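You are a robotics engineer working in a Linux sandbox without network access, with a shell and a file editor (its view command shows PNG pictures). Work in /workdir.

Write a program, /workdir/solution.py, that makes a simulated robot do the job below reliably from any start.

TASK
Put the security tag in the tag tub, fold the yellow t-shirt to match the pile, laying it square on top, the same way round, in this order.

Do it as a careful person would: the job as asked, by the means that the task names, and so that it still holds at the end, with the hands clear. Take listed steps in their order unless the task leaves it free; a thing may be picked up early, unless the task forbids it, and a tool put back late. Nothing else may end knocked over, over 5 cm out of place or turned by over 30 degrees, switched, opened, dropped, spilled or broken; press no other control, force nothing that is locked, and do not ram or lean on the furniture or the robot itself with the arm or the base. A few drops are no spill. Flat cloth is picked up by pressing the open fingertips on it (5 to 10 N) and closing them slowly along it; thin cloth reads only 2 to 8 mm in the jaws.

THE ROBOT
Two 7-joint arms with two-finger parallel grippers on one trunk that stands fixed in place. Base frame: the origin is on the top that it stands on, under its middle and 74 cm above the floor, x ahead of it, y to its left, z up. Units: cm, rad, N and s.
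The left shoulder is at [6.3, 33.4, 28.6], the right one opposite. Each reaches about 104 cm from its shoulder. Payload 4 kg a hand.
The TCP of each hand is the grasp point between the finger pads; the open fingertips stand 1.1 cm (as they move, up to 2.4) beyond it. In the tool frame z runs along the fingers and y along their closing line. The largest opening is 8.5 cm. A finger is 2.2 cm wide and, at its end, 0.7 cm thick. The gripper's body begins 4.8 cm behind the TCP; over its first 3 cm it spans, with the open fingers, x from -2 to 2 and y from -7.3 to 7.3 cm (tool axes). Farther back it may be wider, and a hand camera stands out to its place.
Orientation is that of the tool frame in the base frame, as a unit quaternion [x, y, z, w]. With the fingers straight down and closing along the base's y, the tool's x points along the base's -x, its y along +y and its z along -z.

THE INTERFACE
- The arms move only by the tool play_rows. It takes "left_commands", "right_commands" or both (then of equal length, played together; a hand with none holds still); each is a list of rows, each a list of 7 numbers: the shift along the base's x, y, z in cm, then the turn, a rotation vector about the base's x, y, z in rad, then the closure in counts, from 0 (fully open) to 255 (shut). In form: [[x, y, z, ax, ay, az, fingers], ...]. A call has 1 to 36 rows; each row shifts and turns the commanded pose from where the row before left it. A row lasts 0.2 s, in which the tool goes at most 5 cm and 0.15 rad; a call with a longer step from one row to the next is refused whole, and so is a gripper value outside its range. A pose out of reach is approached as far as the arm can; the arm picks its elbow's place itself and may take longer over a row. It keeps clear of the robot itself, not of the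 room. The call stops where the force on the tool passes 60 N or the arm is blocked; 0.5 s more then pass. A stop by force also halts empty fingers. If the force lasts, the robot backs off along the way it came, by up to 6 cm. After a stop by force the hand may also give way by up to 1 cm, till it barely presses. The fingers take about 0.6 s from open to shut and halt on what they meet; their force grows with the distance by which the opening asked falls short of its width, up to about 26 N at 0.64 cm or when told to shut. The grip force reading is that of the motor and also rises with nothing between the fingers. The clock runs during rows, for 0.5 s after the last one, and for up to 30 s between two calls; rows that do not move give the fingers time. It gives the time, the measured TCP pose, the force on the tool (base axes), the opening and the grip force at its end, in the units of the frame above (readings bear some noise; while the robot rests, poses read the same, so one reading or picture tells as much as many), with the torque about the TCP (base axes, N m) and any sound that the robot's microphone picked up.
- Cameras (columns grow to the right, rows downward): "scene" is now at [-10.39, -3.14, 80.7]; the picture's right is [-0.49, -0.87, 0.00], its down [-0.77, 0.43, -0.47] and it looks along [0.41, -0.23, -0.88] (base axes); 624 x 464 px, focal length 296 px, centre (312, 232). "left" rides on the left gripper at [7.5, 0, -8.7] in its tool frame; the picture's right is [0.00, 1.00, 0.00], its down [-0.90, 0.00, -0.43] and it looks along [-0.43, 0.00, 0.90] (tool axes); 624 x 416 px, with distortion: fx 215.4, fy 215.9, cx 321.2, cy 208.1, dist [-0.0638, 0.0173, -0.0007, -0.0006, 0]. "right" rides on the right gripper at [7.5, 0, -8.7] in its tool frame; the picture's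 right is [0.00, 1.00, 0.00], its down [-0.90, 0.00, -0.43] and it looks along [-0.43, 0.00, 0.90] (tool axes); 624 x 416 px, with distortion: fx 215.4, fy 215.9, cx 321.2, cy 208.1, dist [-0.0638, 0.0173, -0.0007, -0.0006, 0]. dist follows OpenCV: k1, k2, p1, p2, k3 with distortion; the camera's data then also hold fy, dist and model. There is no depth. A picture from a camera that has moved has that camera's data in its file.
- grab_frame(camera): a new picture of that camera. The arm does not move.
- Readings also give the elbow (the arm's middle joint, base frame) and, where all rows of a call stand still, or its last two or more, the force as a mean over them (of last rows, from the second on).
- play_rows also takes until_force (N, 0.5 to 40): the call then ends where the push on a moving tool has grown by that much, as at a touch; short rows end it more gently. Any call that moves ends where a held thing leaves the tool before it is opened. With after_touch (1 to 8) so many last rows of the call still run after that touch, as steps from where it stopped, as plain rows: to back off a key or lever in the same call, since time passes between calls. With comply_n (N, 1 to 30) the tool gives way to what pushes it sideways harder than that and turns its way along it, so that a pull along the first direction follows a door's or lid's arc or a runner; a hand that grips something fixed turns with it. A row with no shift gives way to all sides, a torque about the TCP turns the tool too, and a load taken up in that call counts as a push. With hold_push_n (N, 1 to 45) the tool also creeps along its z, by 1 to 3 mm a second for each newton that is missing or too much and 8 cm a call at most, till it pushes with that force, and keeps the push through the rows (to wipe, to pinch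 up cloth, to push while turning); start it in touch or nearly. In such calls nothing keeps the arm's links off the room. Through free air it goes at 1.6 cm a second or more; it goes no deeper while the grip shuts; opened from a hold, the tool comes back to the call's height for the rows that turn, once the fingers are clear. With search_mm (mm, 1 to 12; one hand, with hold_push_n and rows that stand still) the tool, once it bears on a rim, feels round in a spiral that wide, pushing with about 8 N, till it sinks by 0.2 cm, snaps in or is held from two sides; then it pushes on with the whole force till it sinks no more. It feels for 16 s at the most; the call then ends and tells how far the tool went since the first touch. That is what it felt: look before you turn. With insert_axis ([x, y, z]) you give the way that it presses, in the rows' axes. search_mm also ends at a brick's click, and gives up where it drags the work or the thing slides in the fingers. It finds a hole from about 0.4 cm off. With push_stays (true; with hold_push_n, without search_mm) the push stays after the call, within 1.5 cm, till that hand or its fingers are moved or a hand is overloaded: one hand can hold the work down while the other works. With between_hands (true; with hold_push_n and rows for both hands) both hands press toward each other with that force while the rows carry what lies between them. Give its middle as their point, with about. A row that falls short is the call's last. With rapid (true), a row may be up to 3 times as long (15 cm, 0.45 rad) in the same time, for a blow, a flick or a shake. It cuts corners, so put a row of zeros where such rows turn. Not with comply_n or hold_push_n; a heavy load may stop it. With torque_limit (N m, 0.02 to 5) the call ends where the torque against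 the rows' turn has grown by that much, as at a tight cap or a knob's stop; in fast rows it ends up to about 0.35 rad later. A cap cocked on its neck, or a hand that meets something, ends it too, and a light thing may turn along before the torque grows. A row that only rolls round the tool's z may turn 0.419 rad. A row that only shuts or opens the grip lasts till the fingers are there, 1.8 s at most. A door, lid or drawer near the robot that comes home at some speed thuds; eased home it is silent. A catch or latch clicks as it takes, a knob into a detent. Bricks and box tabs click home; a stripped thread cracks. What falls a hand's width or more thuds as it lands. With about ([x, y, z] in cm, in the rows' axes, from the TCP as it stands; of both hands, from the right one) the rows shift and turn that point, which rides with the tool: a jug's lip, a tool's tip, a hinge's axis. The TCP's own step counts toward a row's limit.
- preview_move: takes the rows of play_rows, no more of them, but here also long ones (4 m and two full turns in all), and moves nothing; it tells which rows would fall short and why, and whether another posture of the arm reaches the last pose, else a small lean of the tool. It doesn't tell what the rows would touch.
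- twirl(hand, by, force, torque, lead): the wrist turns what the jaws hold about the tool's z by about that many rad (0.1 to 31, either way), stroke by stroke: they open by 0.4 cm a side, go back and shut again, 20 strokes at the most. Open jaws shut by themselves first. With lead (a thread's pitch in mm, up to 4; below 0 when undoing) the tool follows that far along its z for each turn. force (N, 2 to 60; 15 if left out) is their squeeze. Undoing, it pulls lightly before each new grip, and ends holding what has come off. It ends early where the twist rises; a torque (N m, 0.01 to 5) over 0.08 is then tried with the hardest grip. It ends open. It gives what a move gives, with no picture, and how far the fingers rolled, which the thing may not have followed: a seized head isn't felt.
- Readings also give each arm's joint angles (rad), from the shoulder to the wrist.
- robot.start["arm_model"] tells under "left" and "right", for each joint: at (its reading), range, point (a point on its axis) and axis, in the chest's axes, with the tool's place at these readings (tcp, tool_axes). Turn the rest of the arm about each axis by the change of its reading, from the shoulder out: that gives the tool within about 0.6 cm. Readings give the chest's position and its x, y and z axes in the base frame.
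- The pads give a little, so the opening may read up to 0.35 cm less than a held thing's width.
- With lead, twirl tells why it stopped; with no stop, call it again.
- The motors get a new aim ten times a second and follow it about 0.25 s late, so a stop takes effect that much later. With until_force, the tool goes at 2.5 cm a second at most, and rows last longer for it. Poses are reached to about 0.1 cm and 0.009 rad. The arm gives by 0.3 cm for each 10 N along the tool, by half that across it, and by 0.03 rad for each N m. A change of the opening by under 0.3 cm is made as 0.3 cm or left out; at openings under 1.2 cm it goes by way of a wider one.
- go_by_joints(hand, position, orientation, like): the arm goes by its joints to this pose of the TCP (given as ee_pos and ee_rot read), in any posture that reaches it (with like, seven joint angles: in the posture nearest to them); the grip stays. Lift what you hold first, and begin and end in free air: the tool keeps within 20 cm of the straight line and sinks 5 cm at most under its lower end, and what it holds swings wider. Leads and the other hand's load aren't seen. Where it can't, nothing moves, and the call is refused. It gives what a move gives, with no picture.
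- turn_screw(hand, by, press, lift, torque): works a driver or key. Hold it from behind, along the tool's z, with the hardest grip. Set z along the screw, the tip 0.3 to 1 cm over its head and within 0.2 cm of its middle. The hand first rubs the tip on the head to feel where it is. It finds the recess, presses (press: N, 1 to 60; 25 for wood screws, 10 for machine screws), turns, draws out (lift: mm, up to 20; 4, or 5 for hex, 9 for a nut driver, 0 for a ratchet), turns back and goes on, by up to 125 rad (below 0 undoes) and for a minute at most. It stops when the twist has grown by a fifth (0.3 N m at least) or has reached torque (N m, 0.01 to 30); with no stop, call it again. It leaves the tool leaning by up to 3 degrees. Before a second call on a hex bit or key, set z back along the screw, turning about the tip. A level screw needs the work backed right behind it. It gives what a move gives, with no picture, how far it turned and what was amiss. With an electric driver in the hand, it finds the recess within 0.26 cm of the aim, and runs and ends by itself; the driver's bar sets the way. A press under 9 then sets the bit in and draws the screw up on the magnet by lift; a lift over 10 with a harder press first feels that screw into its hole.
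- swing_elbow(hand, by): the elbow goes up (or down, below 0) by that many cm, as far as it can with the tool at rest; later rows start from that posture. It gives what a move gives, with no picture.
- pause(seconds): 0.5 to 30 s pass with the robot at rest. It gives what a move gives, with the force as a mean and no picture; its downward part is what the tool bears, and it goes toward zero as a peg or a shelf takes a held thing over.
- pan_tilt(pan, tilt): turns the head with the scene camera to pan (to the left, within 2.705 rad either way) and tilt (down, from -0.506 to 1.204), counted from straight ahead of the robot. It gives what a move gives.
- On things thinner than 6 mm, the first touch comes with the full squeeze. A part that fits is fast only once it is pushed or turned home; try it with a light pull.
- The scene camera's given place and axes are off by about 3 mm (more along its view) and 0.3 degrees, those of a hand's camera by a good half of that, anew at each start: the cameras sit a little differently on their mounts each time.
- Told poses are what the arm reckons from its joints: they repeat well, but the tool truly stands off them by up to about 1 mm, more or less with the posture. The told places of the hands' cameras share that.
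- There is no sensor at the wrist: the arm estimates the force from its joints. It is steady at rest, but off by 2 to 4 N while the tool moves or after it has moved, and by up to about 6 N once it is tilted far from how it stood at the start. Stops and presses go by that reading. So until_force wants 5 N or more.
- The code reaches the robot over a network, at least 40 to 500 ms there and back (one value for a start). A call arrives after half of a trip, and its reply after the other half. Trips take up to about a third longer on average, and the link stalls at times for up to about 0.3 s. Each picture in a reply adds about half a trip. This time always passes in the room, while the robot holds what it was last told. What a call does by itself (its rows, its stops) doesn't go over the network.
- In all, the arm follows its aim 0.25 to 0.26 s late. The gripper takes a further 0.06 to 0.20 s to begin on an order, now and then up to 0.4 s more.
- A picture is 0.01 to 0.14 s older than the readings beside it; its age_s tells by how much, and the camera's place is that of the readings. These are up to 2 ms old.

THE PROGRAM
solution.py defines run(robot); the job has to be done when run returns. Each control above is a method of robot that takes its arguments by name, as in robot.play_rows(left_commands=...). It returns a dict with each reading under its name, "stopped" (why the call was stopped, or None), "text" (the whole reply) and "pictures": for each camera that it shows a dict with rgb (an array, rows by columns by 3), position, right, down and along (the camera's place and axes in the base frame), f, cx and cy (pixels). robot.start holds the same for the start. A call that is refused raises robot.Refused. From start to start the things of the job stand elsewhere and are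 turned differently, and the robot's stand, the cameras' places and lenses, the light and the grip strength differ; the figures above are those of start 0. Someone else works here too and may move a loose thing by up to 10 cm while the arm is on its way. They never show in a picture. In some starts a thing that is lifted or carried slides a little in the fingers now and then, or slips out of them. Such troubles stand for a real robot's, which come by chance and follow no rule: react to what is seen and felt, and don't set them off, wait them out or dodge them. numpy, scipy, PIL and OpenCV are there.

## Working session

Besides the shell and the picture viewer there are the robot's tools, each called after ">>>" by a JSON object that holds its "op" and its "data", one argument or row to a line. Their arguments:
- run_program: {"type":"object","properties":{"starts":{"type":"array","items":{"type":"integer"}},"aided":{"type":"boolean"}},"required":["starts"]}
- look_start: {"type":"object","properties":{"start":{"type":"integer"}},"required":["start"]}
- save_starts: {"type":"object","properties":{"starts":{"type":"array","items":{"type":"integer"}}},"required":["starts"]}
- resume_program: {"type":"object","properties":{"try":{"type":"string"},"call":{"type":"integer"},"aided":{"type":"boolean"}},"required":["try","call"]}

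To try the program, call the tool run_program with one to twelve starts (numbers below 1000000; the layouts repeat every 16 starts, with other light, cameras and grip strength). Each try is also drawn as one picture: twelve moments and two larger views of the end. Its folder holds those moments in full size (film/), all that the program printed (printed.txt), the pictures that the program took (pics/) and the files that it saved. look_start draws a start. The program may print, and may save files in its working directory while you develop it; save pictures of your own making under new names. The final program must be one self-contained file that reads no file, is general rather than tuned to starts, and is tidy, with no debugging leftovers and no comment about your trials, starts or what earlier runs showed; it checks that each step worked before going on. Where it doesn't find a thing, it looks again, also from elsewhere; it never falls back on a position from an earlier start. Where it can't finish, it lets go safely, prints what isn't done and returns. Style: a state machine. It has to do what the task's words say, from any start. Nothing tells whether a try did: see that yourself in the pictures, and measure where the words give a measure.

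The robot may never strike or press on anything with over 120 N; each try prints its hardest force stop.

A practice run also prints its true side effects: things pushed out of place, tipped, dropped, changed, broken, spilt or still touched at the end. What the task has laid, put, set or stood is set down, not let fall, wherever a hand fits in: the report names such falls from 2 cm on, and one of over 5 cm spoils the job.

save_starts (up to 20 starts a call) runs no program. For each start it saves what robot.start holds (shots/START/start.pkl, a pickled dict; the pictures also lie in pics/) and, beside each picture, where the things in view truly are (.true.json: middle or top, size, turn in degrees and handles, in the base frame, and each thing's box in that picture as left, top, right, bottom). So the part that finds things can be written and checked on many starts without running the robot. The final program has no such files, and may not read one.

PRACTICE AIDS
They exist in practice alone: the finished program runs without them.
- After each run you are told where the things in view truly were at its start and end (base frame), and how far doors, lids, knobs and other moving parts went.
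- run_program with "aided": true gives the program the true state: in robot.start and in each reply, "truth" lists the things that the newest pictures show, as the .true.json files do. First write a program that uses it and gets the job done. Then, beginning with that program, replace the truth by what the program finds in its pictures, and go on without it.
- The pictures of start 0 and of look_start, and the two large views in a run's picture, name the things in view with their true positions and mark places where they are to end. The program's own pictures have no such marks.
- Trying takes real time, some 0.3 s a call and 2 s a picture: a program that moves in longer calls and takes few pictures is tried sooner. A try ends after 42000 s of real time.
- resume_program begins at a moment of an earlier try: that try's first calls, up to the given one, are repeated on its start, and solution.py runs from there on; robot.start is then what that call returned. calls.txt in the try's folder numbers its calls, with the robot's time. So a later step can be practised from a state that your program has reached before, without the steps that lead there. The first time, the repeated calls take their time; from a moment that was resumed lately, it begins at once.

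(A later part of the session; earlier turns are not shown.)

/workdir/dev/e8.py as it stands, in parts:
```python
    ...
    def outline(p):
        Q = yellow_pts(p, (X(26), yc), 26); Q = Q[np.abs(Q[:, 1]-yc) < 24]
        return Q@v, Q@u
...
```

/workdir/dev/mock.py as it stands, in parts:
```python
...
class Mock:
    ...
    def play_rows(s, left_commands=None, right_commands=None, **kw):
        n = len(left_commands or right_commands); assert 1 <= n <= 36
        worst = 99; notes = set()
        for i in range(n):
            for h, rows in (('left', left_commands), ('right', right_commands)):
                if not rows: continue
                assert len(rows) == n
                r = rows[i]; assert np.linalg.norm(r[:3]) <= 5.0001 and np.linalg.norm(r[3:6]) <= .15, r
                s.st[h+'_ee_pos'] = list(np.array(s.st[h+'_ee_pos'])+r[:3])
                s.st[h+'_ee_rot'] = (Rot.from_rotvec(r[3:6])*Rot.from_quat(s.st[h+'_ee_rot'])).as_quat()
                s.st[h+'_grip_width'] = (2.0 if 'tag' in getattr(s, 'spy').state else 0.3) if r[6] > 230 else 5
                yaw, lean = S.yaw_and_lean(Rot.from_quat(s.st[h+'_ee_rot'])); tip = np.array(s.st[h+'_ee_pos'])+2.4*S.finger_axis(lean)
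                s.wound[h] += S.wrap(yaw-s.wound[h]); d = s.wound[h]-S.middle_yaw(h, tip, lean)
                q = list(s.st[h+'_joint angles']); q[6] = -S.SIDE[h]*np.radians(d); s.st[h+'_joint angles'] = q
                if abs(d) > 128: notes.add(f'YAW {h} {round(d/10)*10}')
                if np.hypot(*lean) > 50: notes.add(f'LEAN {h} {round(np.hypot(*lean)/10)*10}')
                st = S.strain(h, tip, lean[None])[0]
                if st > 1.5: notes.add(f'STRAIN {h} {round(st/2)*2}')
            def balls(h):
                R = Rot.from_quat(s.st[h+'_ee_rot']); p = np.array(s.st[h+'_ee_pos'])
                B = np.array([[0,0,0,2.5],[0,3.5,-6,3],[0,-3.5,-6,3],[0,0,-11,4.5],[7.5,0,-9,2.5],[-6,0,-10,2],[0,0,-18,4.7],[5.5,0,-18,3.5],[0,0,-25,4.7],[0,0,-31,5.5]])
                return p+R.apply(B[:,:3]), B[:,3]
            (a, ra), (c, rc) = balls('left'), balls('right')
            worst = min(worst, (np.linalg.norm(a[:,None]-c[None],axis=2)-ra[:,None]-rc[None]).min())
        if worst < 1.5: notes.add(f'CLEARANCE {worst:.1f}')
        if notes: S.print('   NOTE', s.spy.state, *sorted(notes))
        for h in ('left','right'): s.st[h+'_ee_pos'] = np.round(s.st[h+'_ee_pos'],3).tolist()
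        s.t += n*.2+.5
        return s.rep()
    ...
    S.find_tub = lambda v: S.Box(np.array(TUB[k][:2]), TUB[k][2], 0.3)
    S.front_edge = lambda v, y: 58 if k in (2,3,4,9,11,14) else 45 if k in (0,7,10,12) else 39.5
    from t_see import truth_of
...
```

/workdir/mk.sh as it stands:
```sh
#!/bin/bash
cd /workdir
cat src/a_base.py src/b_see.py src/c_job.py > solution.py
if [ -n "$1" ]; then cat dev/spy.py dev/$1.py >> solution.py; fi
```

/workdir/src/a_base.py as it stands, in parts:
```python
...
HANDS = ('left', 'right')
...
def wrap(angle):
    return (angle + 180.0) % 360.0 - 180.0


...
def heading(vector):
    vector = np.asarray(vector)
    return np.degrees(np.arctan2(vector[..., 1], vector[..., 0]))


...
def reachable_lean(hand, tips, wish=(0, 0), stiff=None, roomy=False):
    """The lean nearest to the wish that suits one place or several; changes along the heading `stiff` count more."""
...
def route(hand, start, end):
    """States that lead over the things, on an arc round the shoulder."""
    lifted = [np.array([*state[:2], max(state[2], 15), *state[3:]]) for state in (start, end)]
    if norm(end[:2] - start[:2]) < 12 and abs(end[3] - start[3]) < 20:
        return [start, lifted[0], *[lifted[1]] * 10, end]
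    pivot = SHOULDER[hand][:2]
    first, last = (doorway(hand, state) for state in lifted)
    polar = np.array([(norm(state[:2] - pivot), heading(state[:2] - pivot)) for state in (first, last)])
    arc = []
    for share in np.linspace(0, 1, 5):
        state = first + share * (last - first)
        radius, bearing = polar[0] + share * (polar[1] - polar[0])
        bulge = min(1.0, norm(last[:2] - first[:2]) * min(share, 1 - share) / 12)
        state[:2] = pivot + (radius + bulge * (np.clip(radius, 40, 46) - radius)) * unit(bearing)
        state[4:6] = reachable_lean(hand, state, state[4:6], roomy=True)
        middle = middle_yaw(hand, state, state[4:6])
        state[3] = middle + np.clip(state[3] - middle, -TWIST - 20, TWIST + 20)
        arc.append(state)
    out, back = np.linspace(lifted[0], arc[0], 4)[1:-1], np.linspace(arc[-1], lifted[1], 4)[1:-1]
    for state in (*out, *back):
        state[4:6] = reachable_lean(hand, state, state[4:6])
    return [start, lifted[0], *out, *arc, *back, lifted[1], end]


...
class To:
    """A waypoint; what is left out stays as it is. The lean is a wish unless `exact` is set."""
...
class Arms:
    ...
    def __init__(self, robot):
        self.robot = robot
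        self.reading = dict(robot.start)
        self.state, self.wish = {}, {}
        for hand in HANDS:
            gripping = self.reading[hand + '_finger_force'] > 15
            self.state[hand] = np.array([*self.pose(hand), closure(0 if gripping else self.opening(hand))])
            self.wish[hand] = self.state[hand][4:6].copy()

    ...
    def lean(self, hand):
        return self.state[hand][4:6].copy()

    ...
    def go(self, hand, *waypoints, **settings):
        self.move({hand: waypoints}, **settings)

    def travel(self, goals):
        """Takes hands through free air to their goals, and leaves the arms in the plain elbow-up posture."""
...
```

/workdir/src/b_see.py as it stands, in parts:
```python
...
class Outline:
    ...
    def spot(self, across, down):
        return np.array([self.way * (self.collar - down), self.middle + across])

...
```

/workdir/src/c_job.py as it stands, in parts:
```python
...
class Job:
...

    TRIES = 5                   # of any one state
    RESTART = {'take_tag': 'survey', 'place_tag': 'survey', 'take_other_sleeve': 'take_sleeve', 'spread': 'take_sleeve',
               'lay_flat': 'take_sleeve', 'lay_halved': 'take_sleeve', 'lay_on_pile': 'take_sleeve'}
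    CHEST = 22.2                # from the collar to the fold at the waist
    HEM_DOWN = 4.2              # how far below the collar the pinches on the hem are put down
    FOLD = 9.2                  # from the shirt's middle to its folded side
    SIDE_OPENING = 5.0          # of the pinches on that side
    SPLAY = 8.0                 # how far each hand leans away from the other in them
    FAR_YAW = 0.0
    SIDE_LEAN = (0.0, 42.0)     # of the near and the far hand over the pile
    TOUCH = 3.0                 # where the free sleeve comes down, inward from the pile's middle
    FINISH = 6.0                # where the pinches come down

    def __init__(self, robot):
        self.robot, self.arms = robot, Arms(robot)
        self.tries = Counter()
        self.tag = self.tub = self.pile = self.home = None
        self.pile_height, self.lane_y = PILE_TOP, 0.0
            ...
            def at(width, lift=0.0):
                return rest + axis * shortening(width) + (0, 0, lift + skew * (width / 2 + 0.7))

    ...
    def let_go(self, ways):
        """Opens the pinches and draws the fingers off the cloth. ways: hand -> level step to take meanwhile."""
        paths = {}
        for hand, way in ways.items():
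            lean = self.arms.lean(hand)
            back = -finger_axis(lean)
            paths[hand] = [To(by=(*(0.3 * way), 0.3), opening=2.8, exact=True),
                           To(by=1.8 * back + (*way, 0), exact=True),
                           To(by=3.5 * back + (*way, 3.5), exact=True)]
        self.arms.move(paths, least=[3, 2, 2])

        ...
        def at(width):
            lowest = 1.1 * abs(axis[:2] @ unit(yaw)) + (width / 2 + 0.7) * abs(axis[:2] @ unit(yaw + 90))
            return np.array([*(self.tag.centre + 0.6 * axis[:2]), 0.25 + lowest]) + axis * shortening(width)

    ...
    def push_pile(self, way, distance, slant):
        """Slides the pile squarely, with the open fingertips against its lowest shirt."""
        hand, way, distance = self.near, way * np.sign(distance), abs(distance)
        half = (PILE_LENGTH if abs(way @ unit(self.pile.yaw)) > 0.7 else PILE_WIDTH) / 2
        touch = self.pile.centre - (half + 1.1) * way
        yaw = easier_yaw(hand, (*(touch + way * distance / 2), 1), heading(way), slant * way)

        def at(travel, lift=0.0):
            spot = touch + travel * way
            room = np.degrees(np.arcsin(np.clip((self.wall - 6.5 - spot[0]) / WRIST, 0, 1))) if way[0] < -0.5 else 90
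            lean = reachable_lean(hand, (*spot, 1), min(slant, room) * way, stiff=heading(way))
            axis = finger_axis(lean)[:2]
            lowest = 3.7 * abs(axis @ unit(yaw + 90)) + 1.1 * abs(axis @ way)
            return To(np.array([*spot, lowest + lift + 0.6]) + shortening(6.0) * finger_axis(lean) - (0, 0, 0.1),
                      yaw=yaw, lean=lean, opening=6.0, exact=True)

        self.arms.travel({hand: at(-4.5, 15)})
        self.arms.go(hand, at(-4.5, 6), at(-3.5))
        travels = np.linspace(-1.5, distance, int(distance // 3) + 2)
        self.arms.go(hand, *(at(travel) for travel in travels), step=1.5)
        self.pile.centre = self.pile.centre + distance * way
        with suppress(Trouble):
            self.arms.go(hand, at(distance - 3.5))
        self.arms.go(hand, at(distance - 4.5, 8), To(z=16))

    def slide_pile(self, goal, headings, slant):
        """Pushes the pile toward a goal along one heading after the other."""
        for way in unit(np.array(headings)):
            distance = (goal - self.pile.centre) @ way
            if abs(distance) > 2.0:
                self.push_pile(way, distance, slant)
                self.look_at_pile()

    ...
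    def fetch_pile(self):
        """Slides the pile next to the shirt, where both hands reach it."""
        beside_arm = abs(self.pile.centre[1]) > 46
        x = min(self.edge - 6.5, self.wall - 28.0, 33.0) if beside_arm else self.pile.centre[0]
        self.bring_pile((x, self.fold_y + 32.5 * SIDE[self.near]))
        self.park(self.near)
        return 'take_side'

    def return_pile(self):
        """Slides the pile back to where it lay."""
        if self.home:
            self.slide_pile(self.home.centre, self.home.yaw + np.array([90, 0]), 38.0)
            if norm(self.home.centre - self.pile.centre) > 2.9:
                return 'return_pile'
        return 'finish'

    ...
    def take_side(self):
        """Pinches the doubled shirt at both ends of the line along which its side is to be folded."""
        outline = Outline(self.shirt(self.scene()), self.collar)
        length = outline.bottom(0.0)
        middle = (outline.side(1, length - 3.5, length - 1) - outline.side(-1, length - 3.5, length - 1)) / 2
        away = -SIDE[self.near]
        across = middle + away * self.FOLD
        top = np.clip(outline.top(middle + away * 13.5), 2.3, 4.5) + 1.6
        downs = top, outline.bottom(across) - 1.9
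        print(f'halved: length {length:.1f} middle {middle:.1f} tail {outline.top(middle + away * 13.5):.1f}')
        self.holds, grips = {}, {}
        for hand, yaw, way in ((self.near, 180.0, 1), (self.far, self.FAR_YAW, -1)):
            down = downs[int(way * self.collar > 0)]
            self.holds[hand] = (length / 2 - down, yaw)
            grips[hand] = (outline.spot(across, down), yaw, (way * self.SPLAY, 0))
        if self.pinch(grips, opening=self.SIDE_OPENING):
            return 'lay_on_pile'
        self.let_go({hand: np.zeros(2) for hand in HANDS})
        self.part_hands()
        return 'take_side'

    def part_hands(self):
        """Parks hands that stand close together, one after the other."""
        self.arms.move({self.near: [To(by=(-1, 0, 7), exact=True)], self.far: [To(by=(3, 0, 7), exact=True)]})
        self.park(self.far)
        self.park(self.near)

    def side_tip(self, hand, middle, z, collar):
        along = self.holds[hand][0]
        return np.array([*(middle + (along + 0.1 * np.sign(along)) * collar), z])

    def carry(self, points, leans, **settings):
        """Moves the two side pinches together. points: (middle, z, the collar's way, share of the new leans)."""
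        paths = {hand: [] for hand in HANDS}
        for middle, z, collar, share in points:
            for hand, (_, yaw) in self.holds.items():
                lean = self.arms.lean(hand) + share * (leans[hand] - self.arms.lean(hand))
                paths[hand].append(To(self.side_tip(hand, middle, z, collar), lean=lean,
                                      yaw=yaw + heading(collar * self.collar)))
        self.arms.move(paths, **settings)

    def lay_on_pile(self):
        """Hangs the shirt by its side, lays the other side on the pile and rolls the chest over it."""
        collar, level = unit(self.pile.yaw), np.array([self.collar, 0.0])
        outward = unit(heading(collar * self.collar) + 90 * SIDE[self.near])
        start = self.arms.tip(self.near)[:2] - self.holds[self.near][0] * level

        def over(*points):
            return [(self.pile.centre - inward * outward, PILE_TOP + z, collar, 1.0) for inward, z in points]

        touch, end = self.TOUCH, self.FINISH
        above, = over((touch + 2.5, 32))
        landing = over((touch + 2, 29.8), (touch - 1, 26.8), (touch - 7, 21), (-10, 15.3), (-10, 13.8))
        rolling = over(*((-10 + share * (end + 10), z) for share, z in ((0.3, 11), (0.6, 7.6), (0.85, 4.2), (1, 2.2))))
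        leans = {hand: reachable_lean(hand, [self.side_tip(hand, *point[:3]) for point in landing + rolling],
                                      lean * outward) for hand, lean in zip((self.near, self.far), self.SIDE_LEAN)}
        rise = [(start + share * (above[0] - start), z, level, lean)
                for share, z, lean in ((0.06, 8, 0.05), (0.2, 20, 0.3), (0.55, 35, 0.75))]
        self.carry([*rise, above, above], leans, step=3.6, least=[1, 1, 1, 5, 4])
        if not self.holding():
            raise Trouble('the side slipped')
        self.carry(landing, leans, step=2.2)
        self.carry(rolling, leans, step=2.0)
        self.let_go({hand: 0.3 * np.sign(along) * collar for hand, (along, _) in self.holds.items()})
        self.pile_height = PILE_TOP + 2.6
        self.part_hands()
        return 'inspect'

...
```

View /workdir/v/m.png

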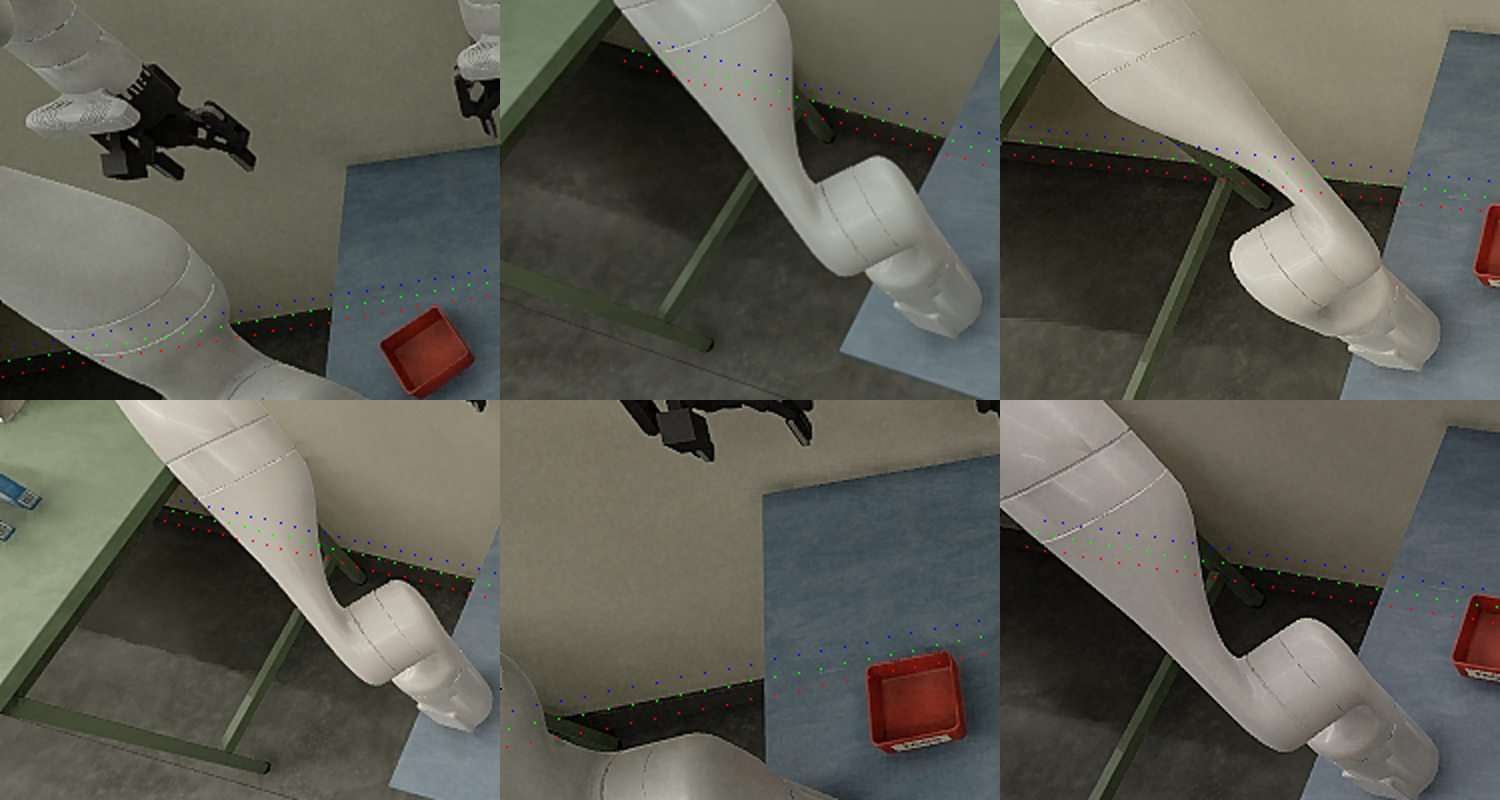

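```bash
cd /workdir; python - <<'EOF'
p='src/a_base.py'; s=open(p).read()
s=s.replace('''        state[4:6] = reachable_lean(hand, state, state[4:6], roomy=True)
''','''        state[0] = min(state[0], 46.0)
        state[4:6] = reachable_lean(hand, state, state[4:6], roomy=True)
''')
open(p,'w').write(s)
p='src/c_job.py'; s=open(p).read()
s=s.replace('''    SPLAY = 8.0                 # how far each hand leans away from the other in them
    FAR_YAW = 0.0
''','''    SPLAY = (10.0, -3.0)        # how far the near and the far hand lean apart in them
''')
s=s.replace('''        for hand, yaw, way in ((self.near, 180.0, 1), (self.far, self.FAR_YAW, -1)):
            down = downs[int(way * self.collar > 0)]
            self.holds[hand] = (length / 2 - down, yaw)
            grips[hand] = (outline.spot(across, down), yaw, (way * self.SPLAY, 0))
''','''        for hand, down, splay in zip((self.near, self.far), downs[::-int(self.collar)], self.SPLAY):
            self.holds[hand] = length / 2 - down
            grips[hand] = (outline.spot(across, down), 180.0, (splay, 0))
''')
s=s.replace("along = self.holds[hand][0]\n","along = self.holds[hand]\n")
s=s.replace("for hand, (_, yaw) in self.holds.items():\n                lean","for hand in HANDS:\n                lean")
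s=s.replace("yaw=yaw + heading(collar * self.collar)","yaw=180 + heading(collar * self.collar)")
s=s.replace("self.holds[self.near][0] * level","self.holds[self.near] * level")
s=s.replace("for hand, (along, _) in self.holds.items()","for hand, along in self.holds.items()")
s=s.replace("[To(by=(-1, 0, 7), exact=True)], self.far: [To(by=(3, 0, 7), exact=True)]","[To(by=(-2, 0, 7), exact=True)], self.far: [To(by=(1, 0, 7), exact=True)]")
s=s.replace("self.wall - 28.0","self.wall - 30.5")
open(p,'w').write(s)
p='dev/mock.py'; s=open(p).read()
s=s.replace("            worst = min(","            far = max((a[:,0]+ra).max(), (c[:,0]+rc).max())\n            if S.JOB.__dict__.get('wall', 99) < far+0.5: notes.add(f'WALL {round(far-S.JOB.wall)}')\n            worst = min(")
s=s.replace("58 if k in (2,3,4,9,11,14)","58.6 if k in (4,9,11) else 63.8 if k in (2,3,14)")
open(p,'w').write(s)
EOF
./mk.sh d1; cd dev; time python mock.py 0 1 2 4 5 7 9 10 11 14 15 2>&1 | grep -E "=====|CRASH|Error|File|take_side|lay_on|return_pile|fetch|WALL" | sed -e 's/ q\[[^]]*\]*//g' -e 's/F0 w[0-9.]*//g' -e 's/real=0 //' -e 's/survey.*fetch_pile//' | grep -v "NOTE [a-z_]* LEAN [a-z]* 50 |" | cut -c1-170
```

```text
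===== 0 t 141  take_side lay_on_pile inspect return_pile finish
   NOTE take_side CLEARANCE 1.1 | #48 t=100.3   r [40.1,-11.3,15.0] 180 [-3,0]  n12
   NOTE take_side CLEARANCE 1.1 | #49 t=103.4   l [23.6,-11.3,0.3] 180 [10,0]  n13 r [40.0,-11.3,0.2] 180 [-3,0] 
   NOTE lay_on_pile CLEARANCE -0.1 | #50 t=108.5   l [19.2,27.3,38.3] 174 [-14,8]  n23 r [35.7,25.6,38.3] 174 [4,42] 
   NOTE lay_on_pile CLEARANCE 1.2 | #51 t=111.6   l [20.8,42.7,20.1] 174 [-14,8]  n13 r [37.3,41.0,20.1] 174 [4,42] 
   NOTE lay_on_pile CLEARANCE 1.2 | #52 t=114.3   l [19.1,26.8,8.5] 174 [-14,8]  n11 r [35.6,25.1,8.5] 174 [4,42] 
   NOTE lay_on_pile CLEARANCE 1.3 | #53 t=116.2   l [19.7,26.1,17.4] 174 [-14,8]  n7 r [35.9,21.5,16.2] 174 [4,42] 
===== 1 t 177  take_side lay_on_pile inspect return_pile finish
   NOTE take_side CLEARANCE 1.1 | #58 t=118.5   r [36.9,-8.7,15.0] 180 [-3,0]  n12
   NOTE take_side CLEARANCE 1.1 | #59 t=121.6   l [20.4,-8.7,0.3] 180 [10,0]  n13 r [36.8,-8.7,0.2] 180 [-3,0] 
   NOTE lay_on_pile CLEARANCE 0.1 | #60 t=126.7   l [24.6,29.4,38.3] 166 [-8,0]  n23 r [40.7,25.4,38.3] 166 [10,41] 
===== 2 t 168  take_side lay_on_pile inspect return_pile finish
   NOTE take_side CLEARANCE 1.1 | #53 t=116.6   l [44.3,9.9,15.0] 180 [-3,0]  n12
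   NOTE take_side CLEARANCE 1.1 | #54 t=119.7   l [44.2,9.9,0.2] 180 [-3,0]  n13 r [27.8,9.9,0.3] 180 [10,0] 
   NOTE lay_on_pile CLEARANCE 1.2 | #55 t=124.8   l [41.4,-28.2,38.3] 166 [-10,-41]  n23 r [25.3,-24.2,38.3] 166 [-4,0] 
===== 4 t 181  take_side lay_on_pile inspect return_pile finish
   NOTE lay_flat WALL 0 WALL 1 | #29 t=63.2   l [40.0,58.0,28.0] 195 [0,0]  n23 r [40.0,-58.0,28.0] 165 [0,0] 
   NOTE take_side CLEARANCE 1.1 | #59 t=124.6   l [44.3,2.3,15.0] 180 [-3,0]  n14
   NOTE take_side CLEARANCE 1.1 | #61 t=127.7   l [44.2,2.3,0.2] 180 [-3,0]  n13 r [27.8,2.3,0.3] 180 [10,0] 
   NOTE lay_on_pile CLEARANCE 0.1 | #62 t=132.6   l [35.2,-33.6,38.3] 182 [1,-42]  n22 r [18.6,-34.2,38.3] 182 [-20,0] 
   NOTE lay_on_pile CLEARANCE 1.0 | #63 t=135.7   l [35.7,-49.1,20.1] 182 [1,-42]  n13 r [19.2,-49.7,20.1] 182 [-20,0] 
   NOTE lay_on_pile CLEARANCE 1.0 | #64 t=138.4   l [35.2,-33.1,8.5] 182 [1,-42]  n11 r [18.6,-33.7,8.5] 182 [-20,0] 
   NOTE lay_on_pile CLEARANCE 1.0 | #65 t=140.3   l [35.8,-29.6,16.2] 182 [1,-42]  n7 r [19.7,-33.8,17.3] 182 [-20,0] 
===== 5 t 174  take_side lay_on_pile inspect return_pile finish
   NOTE take_side CLEARANCE 1.1 | #55 t=116.3   r [36.9,-2.3,15.0] 180 [-3,0]  n16
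   NOTE take_side CLEARANCE 1.1 | #56 t=119.4   l [20.4,-2.3,0.3] 180 [10,0]  n13 r [36.8,-2.3,0.2] 180 [-3,0] 
   NOTE lay_on_pile CLEARANCE 0.3 | #57 t=124.5   l [24.9,35.3,38.3] 170 [-8,0]  n23 r [41.2,32.4,38.3] 170 [8,42] 
===== 7 t 170  take_side lay_on_pile inspect return_pile finish
   NOTE take_side CLEARANCE 1.1 | #53 t=116.3   r [40.1,-2.3,15.0] 180 [-3,0]  n15
   NOTE take_side CLEARANCE 1.1 | #54 t=119.4   l [23.6,-2.3,0.3] 180 [10,0]  n13 r [40.0,-2.3,0.2] 180 [-3,0] 
   NOTE lay_on_pile CLEARANCE 1.1 LEAN right 50 | #55 t=124.5   l [27.1,32.4,38.3] 193 [-4,0]  n23 r [43.3,36.1,38.3] 193 [-2,50] 
===== 9 t 171  take_side lay_on_pile inspect return_pile finish
   NOTE lay_flat WALL 0 WALL 1 | #26 t=60.2   l [40.0,58.0,28.0] 195 [0,0]  n23 r [40.0,-58.0,28.0] 165 [0,0] 
   NOTE take_side CLEARANCE 1.1 | #56 t=114.8   l [44.3,2.3,15.0] 180 [-3,0]  n14
   NOTE take_side CLEARANCE 1.1 | #58 t=117.9   l [44.2,2.3,0.2] 180 [-3,0]  n13 r [27.8,2.3,0.3] 180 [10,0] 
   NOTE lay_on_pile CLEARANCE -0.3 | #59 t=123.0   l [33.3,-31.9,38.3] 198 [13,-40]  n23 r [17.6,-37.0,38.3] 198 [-20,8] 
   NOTE return_pile WALL 0 WALL 1 | #75 t=159.8   r [48.5,-50.4,15.1] 198 [-6,-2]  n11
   NOTE return_pile WALL 0 WALL 1 | #76 t=161.1   r [47.6,-50.7,0.2] 198 [-7,-2]  n4
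   NOTE return_pile WALL 0 | #77 t=163.8   r [35.8,-54.5,0.6] 198 [-27,-9]  n11
===== 10 t 148  take_side lay_on_pile inspect return_pile finish
   NOTE take_side CLEARANCE 1.1 | #48 t=102.9   r [40.1,-11.3,15.0] 180 [-3,0]  n12
   NOTE take_side CLEARANCE 1.1 | #49 t=106.0   l [23.6,-11.3,0.3] 180 [10,0]  n13 r [40.0,-11.3,0.2] 180 [-3,0] 
   NOTE lay_on_pile CLEARANCE -0.1 | #50 t=110.9   l [18.1,26.9,38.3] 177 [-16,8]  n22 r [34.7,26.0,38.3] 177 [2,42] 
   NOTE lay_on_pile CLEARANCE 0.9 | #51 t=114.0   l [18.9,42.4,20.1] 177 [-16,8]  n13 r [35.5,41.5,20.1] 177 [2,42] 
   NOTE lay_on_pile CLEARANCE 0.9 | #52 t=116.7   l [18.1,26.4,8.5] 177 [-16,8]  n11 r [34.7,25.5,8.5] 177 [2,42] 
   NOTE lay_on_pile CLEARANCE 1.0 | #53 t=118.6   l [18.9,25.7,17.3] 177 [-16,8]  n7 r [35.2,21.9,16.2] 177 [2,42] 
===== 11 t 178  take_side lay_on_pile inspect return_pile finish
   NOTE lay_flat WALL 0 WALL 1 | #24 t=61.0   l [40.0,58.0,28.0] 195 [0,0]  n23 r [40.0,-58.0,28.0] 165 [0,0] 
   NOTE take_side CLEARANCE 1.1 | #54 t=122.6   l [44.3,2.3,15.0] 180 [-3,0]  n14
   NOTE take_side CLEARANCE 1.1 | #55 t=125.7   l [44.2,2.3,0.2] 180 [-3,0]  n13 r [27.8,2.3,0.3] 180 [10,0] 
   NOTE lay_on_pile CLEARANCE 0.1 | #56 t=130.6   l [35.8,-34.4,38.3] 176 [-2,-42]  n22 r [19.2,-33.3,38.3] 176 [-18,-8] 
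   NOTE lay_on_pile CLEARANCE 0.6 | #57 t=133.7   l [34.7,-49.9,20.1] 176 [-2,-42]  n13 r [18.1,-48.7,20.1] 176 [-18,-8] 
   NOTE lay_on_pile CLEARANCE 0.6 | #58 t=136.4   l [35.8,-33.9,8.5] 176 [-2,-42]  n11 r [19.2,-32.8,8.5] 176 [-18,-8] 
   NOTE lay_on_pile CLEARANCE 0.6 | #59 t=138.3   l [36.7,-30.4,16.2] 176 [-2,-42]  n7 r [20.2,-32.0,17.3] 176 [-18,-8] 
===== 14 t 141  take_side lay_on_pile inspect return_pile finish
   NOTE take_side CLEARANCE 1.1 | #46 t=100.6   l [44.3,6.9,15.0] 180 [-3,0]  n12
   NOTE take_side CLEARANCE 1.1 | #47 t=103.7   l [44.2,6.9,0.2] 180 [-3,0]  n13 r [27.8,6.9,0.3] 180 [10,0] 
   NOTE lay_on_pile CLEARANCE 0.2 | #48 t=108.6   l [36.0,-29.3,38.3] 180 [0,-42]  n22 r [19.4,-29.3,38.3] 180 [-16,-6] 
   NOTE lay_on_pile CLEARANCE 1.1 | #49 t=111.7   l [36.0,-44.8,20.1] 180 [0,-42]  n13 r [19.4,-44.8,20.1] 180 [-16,-6] 
   NOTE lay_on_pile CLEARANCE 1.1 | #50 t=114.4   l [36.0,-28.8,8.5] 180 [0,-42]  n11 r [19.4,-28.8,8.5] 180 [-16,-6] 
   NOTE lay_on_pile CLEARANCE 1.1 | #51 t=116.3   l [36.7,-25.3,16.2] 180 [0,-42]  n7 r [20.2,-28.3,17.4] 180 [-16,-6] 
===== 15 t 172  take_side lay_on_pile inspect return_pile finish
   NOTE take_side CLEARANCE 1.1 | #54 t=114.7   r [36.9,1.3,15.0] 180 [-3,0]  n16
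   NOTE take_side CLEARANCE 1.1 | #55 t=117.8   l [20.4,1.3,0.3] 180 [10,0]  n13 r [36.8,1.3,0.2] 180 [-3,0] 
   NOTE lay_on_pile CLEARANCE 0.8 LEAN right 50 | #56 t=122.7   l [25.7,37.5,38.3] 180 [-6,0]  n22 r [42.3,37.5,38.3] 180 [6,52] 
real	0m34.741s
user	0m32.588s
sys	0m1.819s
```

```bash
cd /workdir; python - <<'EOF'
p='src/a_base.py'; s=open(p).read()
s=s.replace("state[0] = min(state[0], 46.0)","state[0] = min(state[0], 44.0)")
open(p,'w').write(s)
p='src/c_job.py'; s=open(p).read()
s=s.replace('''                lean = self.arms.lean(hand) + share * (leans[hand] - self.arms.lean(hand))
''','''                lean = self.arms.lean(hand)
                lean += (leans[hand] - lean) * share ** (3 if hand == self.near else 1)
''')
s=s.replace("((0.06, 8, 0.05), (0.2, 20, 0.3), (0.55, 35, 0.75))","((0.06, 8, 0.1), (0.2, 20, 0.45), (0.55, 35, 0.85))")
s=s.replace("self.arms.travel({hand: at(-4.5, 15)})\n        self.arms.go(hand, at(-4.5, 6), at(-3.5))","self.arms.travel({hand: at(-3.5, 15)})\n        self.arms.go(hand, at(-3.5, 6), at(-3.2))")
s=s.replace("self.slide_pile(self.home.centre, self.home.yaw + np.array([90, 0]), 38.0)","askew = wrap(2 * self.home.yaw) / 2\n            self.slide_pile(self.home.centre, (90 + np.clip(askew, -8, 8), askew), 38.0)")
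open(p,'w').write(s)
EOF
./mk.sh d1; cd dev; python mock.py 0 4 9 11 2>&1 | grep -E "=====|CRASH|Error|File|lay_on|return_pile|fetch|WALL" | sed -e 's/ q\[[^]]*\]*//g' -e 's/F0 w[0-9.]*//g' -e 's/real=0 //' -e 's/survey.*fetch_pile//' | grep -v "NOTE [a-z_]* LEAN [a-z]* 50 |" | cut -c1-150
```

```text
===== 0 t 140  take_side lay_on_pile inspect return_pile finish
   NOTE lay_on_pile CLEARANCE 1.2 | #50 t=107.9   l [19.2,27.3,38.3] 174 [-14,8]  n23 r [35.7,25.6,38.3] 174 [4,42] 
   NOTE lay_on_pile CLEARANCE 1.2 | #51 t=111.0   l [20.8,42.7,20.1] 174 [-14,8]  n13 r [37.3,41.0,20.1] 174 [4,42] 
   NOTE lay_on_pile CLEARANCE 1.2 | #52 t=113.7   l [19.1,26.8,8.5] 174 [-14,8]  n11 r [35.6,25.1,8.5] 174 [4,42] 
   NOTE lay_on_pile CLEARANCE 1.3 | #53 t=115.6   l [19.7,26.1,17.4] 174 [-14,8]  n7 r [35.9,21.5,16.2] 174 [4,42] 
===== 4 t 182  take_side lay_on_pile inspect return_pile finish
   NOTE lay_flat WALL 0 WALL 1 | #29 t=63.2   l [40.0,58.0,28.0] 195 [0,0]  n23 r [40.0,-58.0,28.0] 165 [0,0] 
   NOTE lay_on_pile CLEARANCE 1.0 | #62 t=133.2   l [35.2,-33.6,38.3] 182 [1,-42]  n22 r [18.6,-34.2,38.3] 182 [-20,0] 
   NOTE lay_on_pile CLEARANCE 1.0 | #63 t=136.3   l [35.7,-49.1,20.1] 182 [1,-42]  n13 r [19.2,-49.7,20.1] 182 [-20,0] 
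   NOTE lay_on_pile CLEARANCE 1.0 | #64 t=139.0   l [35.2,-33.1,8.5] 182 [1,-42]  n11 r [18.6,-33.7,8.5] 182 [-20,0] 
   NOTE lay_on_pile CLEARANCE 1.0 | #65 t=140.9   l [35.8,-29.6,16.2] 182 [1,-42]  n7 r [19.7,-33.8,17.3] 182 [-20,0] 
===== 9 t 170  take_side lay_on_pile inspect return_pile finish
   NOTE lay_flat WALL 0 WALL 1 | #26 t=60.2   l [40.0,58.0,28.0] 195 [0,0]  n23 r [40.0,-58.0,28.0] 165 [0,0] 
   NOTE lay_on_pile CLEARANCE 0.7 | #59 t=123.0   l [33.3,-31.9,38.3] 198 [13,-40]  n23 r [17.6,-37.0,38.3] 198 [-20,8] 
===== 11 t 179  take_side lay_on_pile inspect return_pile finish
   NOTE lay_flat WALL 0 WALL 1 | #24 t=61.2   l [40.0,58.0,28.0] 195 [0,0]  n23 r [40.0,-58.0,28.0] 165 [0,0] 
   NOTE lay_on_pile CLEARANCE 0.6 | #56 t=131.4   l [35.8,-34.4,38.3] 176 [-2,-42]  n22 r [19.2,-33.3,38.3] 176 [-18,-8] 
   NOTE lay_on_pile CLEARANCE 0.6 | #57 t=134.5   l [34.7,-49.9,20.1] 176 [-2,-42]  n13 r [18.1,-48.7,20.1] 176 [-18,-8] 
   NOTE lay_on_pile CLEARANCE 0.6 | #58 t=137.2   l [35.8,-33.9,8.5] 176 [-2,-42]  n11 r [19.2,-32.8,8.5] 176 [-18,-8] 
   NOTE lay_on_pile CLEARANCE 0.6 | #59 t=139.1   l [36.7,-30.4,16.2] 176 [-2,-42]  n7 r [20.2,-32.0,17.3] 176 [-18,-8] 
```

>>> {"op": "run_program", "data": {
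  "starts": [0,1,2,4,5,7,9,10,11,12,13,15],
  "aided": true
}}

```text
start 0: the program ran to its end; ended at 232 s after 87 calls; force stops 0; side effects: none; picture: runs/016_start0/film.png
truly, at the start (base frame, cm): security tag middle [39.6, -46.8, 1.1], turned 13.0 degrees; tag tub top [27.6, -39.1, 0.4], turned 2.0 degrees; yellow t-shirt middle [16.6, -12.3, 2.8], its own corners (two of the hem, then the upper outer ends) [[12.3, -5.8, 0.2], [20.6, -10.8, 0.1], [9.4, -17.2, 0.1], [11.8, -13.2, 3.6]], the middle of its top edge [12.6, -14.2, 2.9], 22% lying open; tag tub middle [27.6, -39.1, 2.5], turned 2.0 degrees
truly, at the end (base frame, cm): security tag middle [27.2, -39.0, 1.5], turned -2.0 degrees; tag tub top [27.6, -39.1, 0.4], turned 2.0 degrees; yellow t-shirt middle [25.6, 22.5, 8.0], its own corners (two of the hem, then the upper outer ends) [[19.2, 29.7, 7.1], [13.6, 22.7, 6.5], [12.3, 18.4, 7.0], [28.6, 27.9, 6.3]], the middle of its top edge [22.6, 21.0, 6.4], 23% lying open; tag tub middle [27.6, -39.1, 2.5], turned 2.0 degrees; folded yellow t-shirt middle [23.4, 25.0, 5.2], turned 86.0 degrees

start 1: the simulator could not run this start; take another

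start 2: the program ran to its end; ended at 236 s after 98 calls; force stops 0; side effects: none; picture: runs/016_start2/film.png
truly, at the start (base frame, cm): security tag middle [2.0, 23.0, 1.1], turned -79.0 degrees; tag tub top [19.3, 26.7, 0.4], turned 119.0 degrees; yellow t-shirt middle [26.5, -10.7, 2.8], its own corners (two of the hem, then the upper outer ends) [[30.4, -17.5, 0.2], [22.5, -12.1, 0.1], [34.0, -6.3, 0.1], [31.5, -10.1, 3.6]], the middle of its top edge [30.6, -9.1, 2.9], 22% lying open; tag tub middle [19.3, 26.7, 2.5], turned 119.0 degrees
truly, at the end (base frame, cm): security tag middle [18.7, 26.6, 1.5], turned -18.0 degrees; tag tub top [19.0, 26.7, 0.4], turned 119.0 degrees; yellow t-shirt middle [32.0, -34.0, 2.0], its own corners (two of the hem, then the upper outer ends) [[37.5, -44.5, 2.4], [37.6, -38.9, 0.1], [41.7, -36.4, 0.5], [31.3, -33.9, 1.8]], the middle of its top edge [28.0, -32.7, 0.9], 23% lying open; folded yellow t-shirt middle [25.5, -53.0, 5.2], turned -110.0 degrees; folded yellow t-shirt middle [25.5, -53.7, 3.1], turned -109.0 degrees; folded yellow t-shirt middle [25.5, -53.5, 1.0], turned -110.0 degrees

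start 4: the program ran to its end; ended at 233 s after 93 calls; force stops 0; side effects: none; picture: runs/016_start4/film.png
truly, at the start (base frame, cm): security tag middle [0.9, 10.7, 1.1], turned 146.0 degrees; tag tub top [19.9, 19.1, 0.4], turned -90.0 degrees; yellow t-shirt middle [18.9, -13.1, 2.8], its own corners (two of the hem, then the upper outer ends) [[24.8, -18.1, 0.2], [15.5, -15.8, 0.1], [24.4, -6.4, 0.1], [23.3, -10.9, 3.6]], the middle of its top edge [22.2, -10.2, 2.9], 22% lying open; tag tub middle [19.9, 19.1, 2.5], turned -90.0 degrees
truly, at the end (base frame, cm): security tag middle [19.8, 19.1, 1.5], turned -45.0 degrees; tag tub top [19.8, 19.2, 0.4], turned -90.0 degrees; yellow t-shirt middle [39.9, -21.1, 2.6], its own corners (two of the hem, then the upper outer ends) [[35.0, -26.3, 3.7], [50.0, -24.1, 0.2], [37.0, -14.4, 0.1], [40.7, -14.6, 4.8]], the middle of its top edge [41.3, -16.7, 3.0], 21% lying open; folded yellow t-shirt middle [11.5, -57.7, 5.2], turned -89.0 degrees; folded yellow t-shirt middle [12.0, -58.0, 3.1], turned -87.0 degrees; folded yellow t-shirt middle [12.0, -56.5, 1.0], turned -85.0 degrees

start 5: the simulator could not run this start; take another

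start 7: the program ran to its end; ended at 223 s after 88 calls; force stops 0; side effects: none; picture: runs/016_start7/film.png
truly, at the start (base frame, cm): security tag middle [30.9, -24.5, 1.1], turned 162.0 degrees; tag tub top [15.1, -19.1, 0.4], turned 90.0 degrees; yellow t-shirt middle [21.7, 7.5, 2.8], its own corners (two of the hem, then the upper outer ends) [[15.4, 12.0, 0.2], [24.9, 10.4, 0.1], [16.8, 0.3, 0.1], [17.5, 4.9, 3.7]], the middle of its top edge [18.7, 4.3, 2.9], 22% lying open
truly, at the end (base frame, cm): security tag middle [14.8, -19.0, 1.5], turned 90.0 degrees; tag tub top [15.1, -19.1, 0.4], turned 90.0 degrees; yellow t-shirt middle [30.1, 17.4, 2.5], its own corners (two of the hem, then the upper outer ends) [[32.3, 22.7, 3.3], [32.0, 24.1, 0.2], [22.6, 14.7, 0.1], [26.1, 13.9, 3.1]], the middle of its top edge [21.0, 16.2, 1.4], 21% lying open; folded yellow t-shirt middle [23.1, 61.1, 5.2], turned 101.0 degrees; folded yellow t-shirt middle [22.5, 61.1, 3.1], turned 103.0 degrees; folded yellow t-shirt middle [23.6, 60.5, 1.0], turned 104.0 degrees

start 9: the program ran to its end; ended at 243 s after 94 calls; force stops 1, the hardest at 60 N; side effects: none; picture: runs/016_start9/film.png
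truly, at the start (base frame, cm): security tag middle [4.2, 21.3, 1.1], turned -131.0 degrees; tag tub top [19.9, 19.1, 0.4], turned -90.0 degrees; yellow t-shirt middle [13.7, -13.4, 2.8], its own corners (two of the hem, then the upper outer ends) [[18.9, -19.2, 0.2], [10.0, -15.5, 0.1], [20.1, -7.4, 0.1], [18.4, -11.7, 3.6]], the middle of its top edge [17.4, -10.9, 2.9], 22% lying open; tag tub middle [19.9, 19.1, 2.5], turned -90.0 degrees
truly, at the end (base frame, cm): security tag middle [20.5, 19.1, 1.5], turned -43.0 degrees; tag tub top [19.9, 19.1, 0.4], turned -90.0 degrees; yellow t-shirt middle [13.8, -13.5, 2.7], its own corners (two of the hem, then the upper outer ends) [[19.2, -18.9, 0.2], [10.0, -15.5, 0.1], [20.1, -7.4, 0.1], [18.5, -11.7, 3.5]], the middle of its top edge [17.4, -10.9, 2.9], 22% lying open; folded yellow t-shirt middle [24.7, -65.2, 5.2], turned -77.0 degrees; folded yellow t-shirt middle [25.4, -64.8, 3.1], turned -75.0 degrees; folded yellow t-shirt middle [24.7, -63.4, 1.0], turned -75.0 degrees

start 10: the program ran to its end; ended at 183 s after 77 calls; force stops 0; side effects: none; picture: runs/016_start10/film.png
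truly, at the start (base frame, cm): security tag middle [36.3, -48.3, 1.1], turned -69.0 degrees; tag tub top [24.7, -52.8, 0.4], turned -5.0 degrees; yellow t-shirt middle [24.9, -24.7, 2.8], its own corners (two of the hem, then the upper outer ends) [[21.9, -17.5, 0.2], [29.1, -23.9, 0.1], [16.9, -28.2, 0.1], [19.9, -24.7, 3.7]], the middle of its top edge [20.6, -25.9, 2.9], 22% lying open; tag tub middle [24.7, -52.8, 2.5], turned -5.0 degrees; folded yellow t-shirt middle [25.7, 10.6, 5.2], turned 87.0 degrees; folded yellow t-shirt middle [25.3, 11.4, 3.1], turned 89.0 degrees; folded yellow t-shirt middle [24.8, 11.0, 1.0], turned 86.0 degrees
truly, at the end (base frame, cm): security tag middle [24.8, -53.1, 1.5], turned -46.0 degrees; tag tub top [24.7, -52.8, 0.4], turned -5.0 degrees; yellow t-shirt middle [25.0, 7.5, 7.1], its own corners (two of the hem, then the upper outer ends) [[30.6, 6.3, 10.6], [22.6, 12.6, 10.3], [13.1, 7.2, 6.3], [36.0, 1.5, 2.5]], the middle of its top edge [27.7, -0.2, 0.1], 34% lying open; tag tub middle [24.7, -52.8, 2.5], turned -5.0 degrees; scrap tray middle [17.1, 74.9, 2.0], turned 90.0 degrees

start 11: the program ran to its end; ended at 216 s after 91 calls; force stops 0; side effects: none; picture: runs/016_start11/film.png
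truly, at the start (base frame, cm): security tag middle [3.1, 19.9, 1.1], turned -150.0 degrees; tag tub top [19.9, 19.1, 0.4], turned -90.0 degrees; yellow t-shirt middle [21.3, -10.3, 2.8], its own corners (two of the hem, then the upper outer ends) [[27.8, -14.5, 0.2], [18.3, -13.3, 0.1], [26.0, -2.9, 0.1], [25.4, -7.5, 3.7]], the middle of its top edge [24.2, -6.9, 2.9], 22% lying open; tag tub middle [19.9, 19.1, 2.5], turned -90.0 degrees
truly, at the end (base frame, cm): security tag middle [19.7, 19.3, 1.5], turned -46.0 degrees; tag tub top [19.9, 19.1, 0.4], turned -90.0 degrees; yellow t-shirt middle [39.2, -18.5, 2.0], its own corners (two of the hem, then the upper outer ends) [[31.3, -14.6, 1.6], [48.0, -26.4, 3.4], [43.1, -13.2, 0.1], [45.1, -7.0, 1.0]], the middle of its top edge [45.9, -17.0, 2.8], 29% lying open; folded yellow t-shirt middle [8.5, -50.4, 5.2], turned -95.0 degrees; folded yellow t-shirt middle [8.8, -51.3, 3.1], turned -94.0 degrees; folded yellow t-shirt middle [8.8, -50.4, 1.0], turned -94.0 degrees

start 12: the program ran to its end; ended at 212 s after 89 calls; force stops 0; side effects: none; picture: runs/016_start12/film.png
truly, at the start (base frame, cm): security tag middle [33.0, -29.1, 1.1], turned 70.0 degrees; tag tub top [22.8, -21.4, 0.4], turned 9.0 degrees; yellow t-shirt middle [23.5, 4.7, 2.8], its own corners (two of the hem, then the upper outer ends) [[16.8, 8.5, 0.2], [26.4, 7.8, 0.1], [19.3, -3.0, 0.1], [19.6, 1.6, 3.7]], the middle of its top edge [20.8, 1.1, 2.9], 22% lying open
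truly, at the end (base frame, cm): security tag middle [22.8, -21.4, 1.5], turned 98.0 degrees; tag tub top [22.7, -21.3, 0.4], turned 9.0 degrees; yellow t-shirt middle [20.9, 56.7, 7.4], its own corners (two of the hem, then the upper outer ends) [[16.7, 49.7, 0.2], [19.3, 56.7, 6.4], [30.5, 58.1, 6.3], [14.7, 67.6, 4.6]], the middle of its top edge [18.6, 65.1, 11.1], 25% lying open; folded yellow t-shirt middle [25.7, 58.8, 5.2], turned 103.0 degrees; folded yellow t-shirt middle [25.1, 58.9, 3.1], turned 104.0 degrees; folded yellow t-shirt middle [25.8, 57.7, 1.0], turned 103.0 degrees

start 13: the program ran to its end; ended at 255 s after 110 calls; force stops 0; side effects: kid pile tipped; kid pile tipped; kid pile tipped; kid pile on the floor; kid pile on the floor; kid pile on the floor; picture: runs/016_start13/film.png
truly, at the start (base frame, cm): security tag middle [31.8, -20.4, 1.1], turned -60.0 degrees; tag tub top [10.1, -19.1, 0.4], turned 90.0 degrees; yellow t-shirt middle [19.6, 8.5, 2.8], its own corners (two of the hem, then the upper outer ends) [[12.6, 11.9, 0.2], [22.3, 11.9, 0.1], [15.9, 0.6, 0.1], [15.9, 5.2, 3.6]], the middle of its top edge [17.2, 4.8, 2.9], 22% lying open
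truly, at the end (base frame, cm): security tag middle [9.9, -19.6, 1.5], turned -135.0 degrees; tag tub top [10.1, -19.2, 0.4], turned 90.0 degrees; yellow t-shirt middle [28.8, 17.4, 2.2], its own corners (two of the hem, then the upper outer ends) [[30.5, 23.2, 1.6], [30.8, 23.9, 0.2], [19.9, 13.9, 0.1], [22.7, 9.4, 2.2]], the middle of its top edge [19.1, 15.3, 1.8], 23% lying open

start 15: the program ran to its end; ended at 251 s after 100 calls; force stops 0; side effects: none; picture: runs/016_start15/film.png
truly, at the start (base frame, cm): security tag middle [39.4, -14.6, 1.1], turned -66.0 degrees; tag tub top [28.0, -18.5, 0.4], turned -168.0 degrees; yellow t-shirt middle [18.4, 10.8, 2.8], its own corners (two of the hem, then the upper outer ends) [[13.7, 17.0, 0.2], [22.3, 12.6, 0.1], [11.6, 5.5, 0.1], [13.6, 9.6, 3.7]], the middle of its top edge [14.5, 8.6, 2.9], 22% lying open; tag tub middle [28.0, -18.5, 2.5], turned -168.0 degrees
truly, at the end (base frame, cm): security tag middle [27.9, -18.5, 1.5], turned -79.0 degrees; tag tub top [28.0, -18.5, 0.4], turned -168.0 degrees; yellow t-shirt middle [26.7, 21.8, 2.2], its own corners (two of the hem, then the upper outer ends) [[31.2, 25.8, 1.3], [32.1, 23.3, 0.1], [17.3, 18.0, 0.1], [16.8, 14.9, 2.1]], the middle of its top edge [16.6, 21.3, 1.2], 25% lying open; folded yellow t-shirt middle [11.1, 60.7, 5.2], turned 81.0 degrees; folded yellow t-shirt middle [13.1, 61.0, 1.0], turned 83.0 degrees; folded yellow t-shirt middle [10.9, 61.7, 3.1], turned 82.0 degrees
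```

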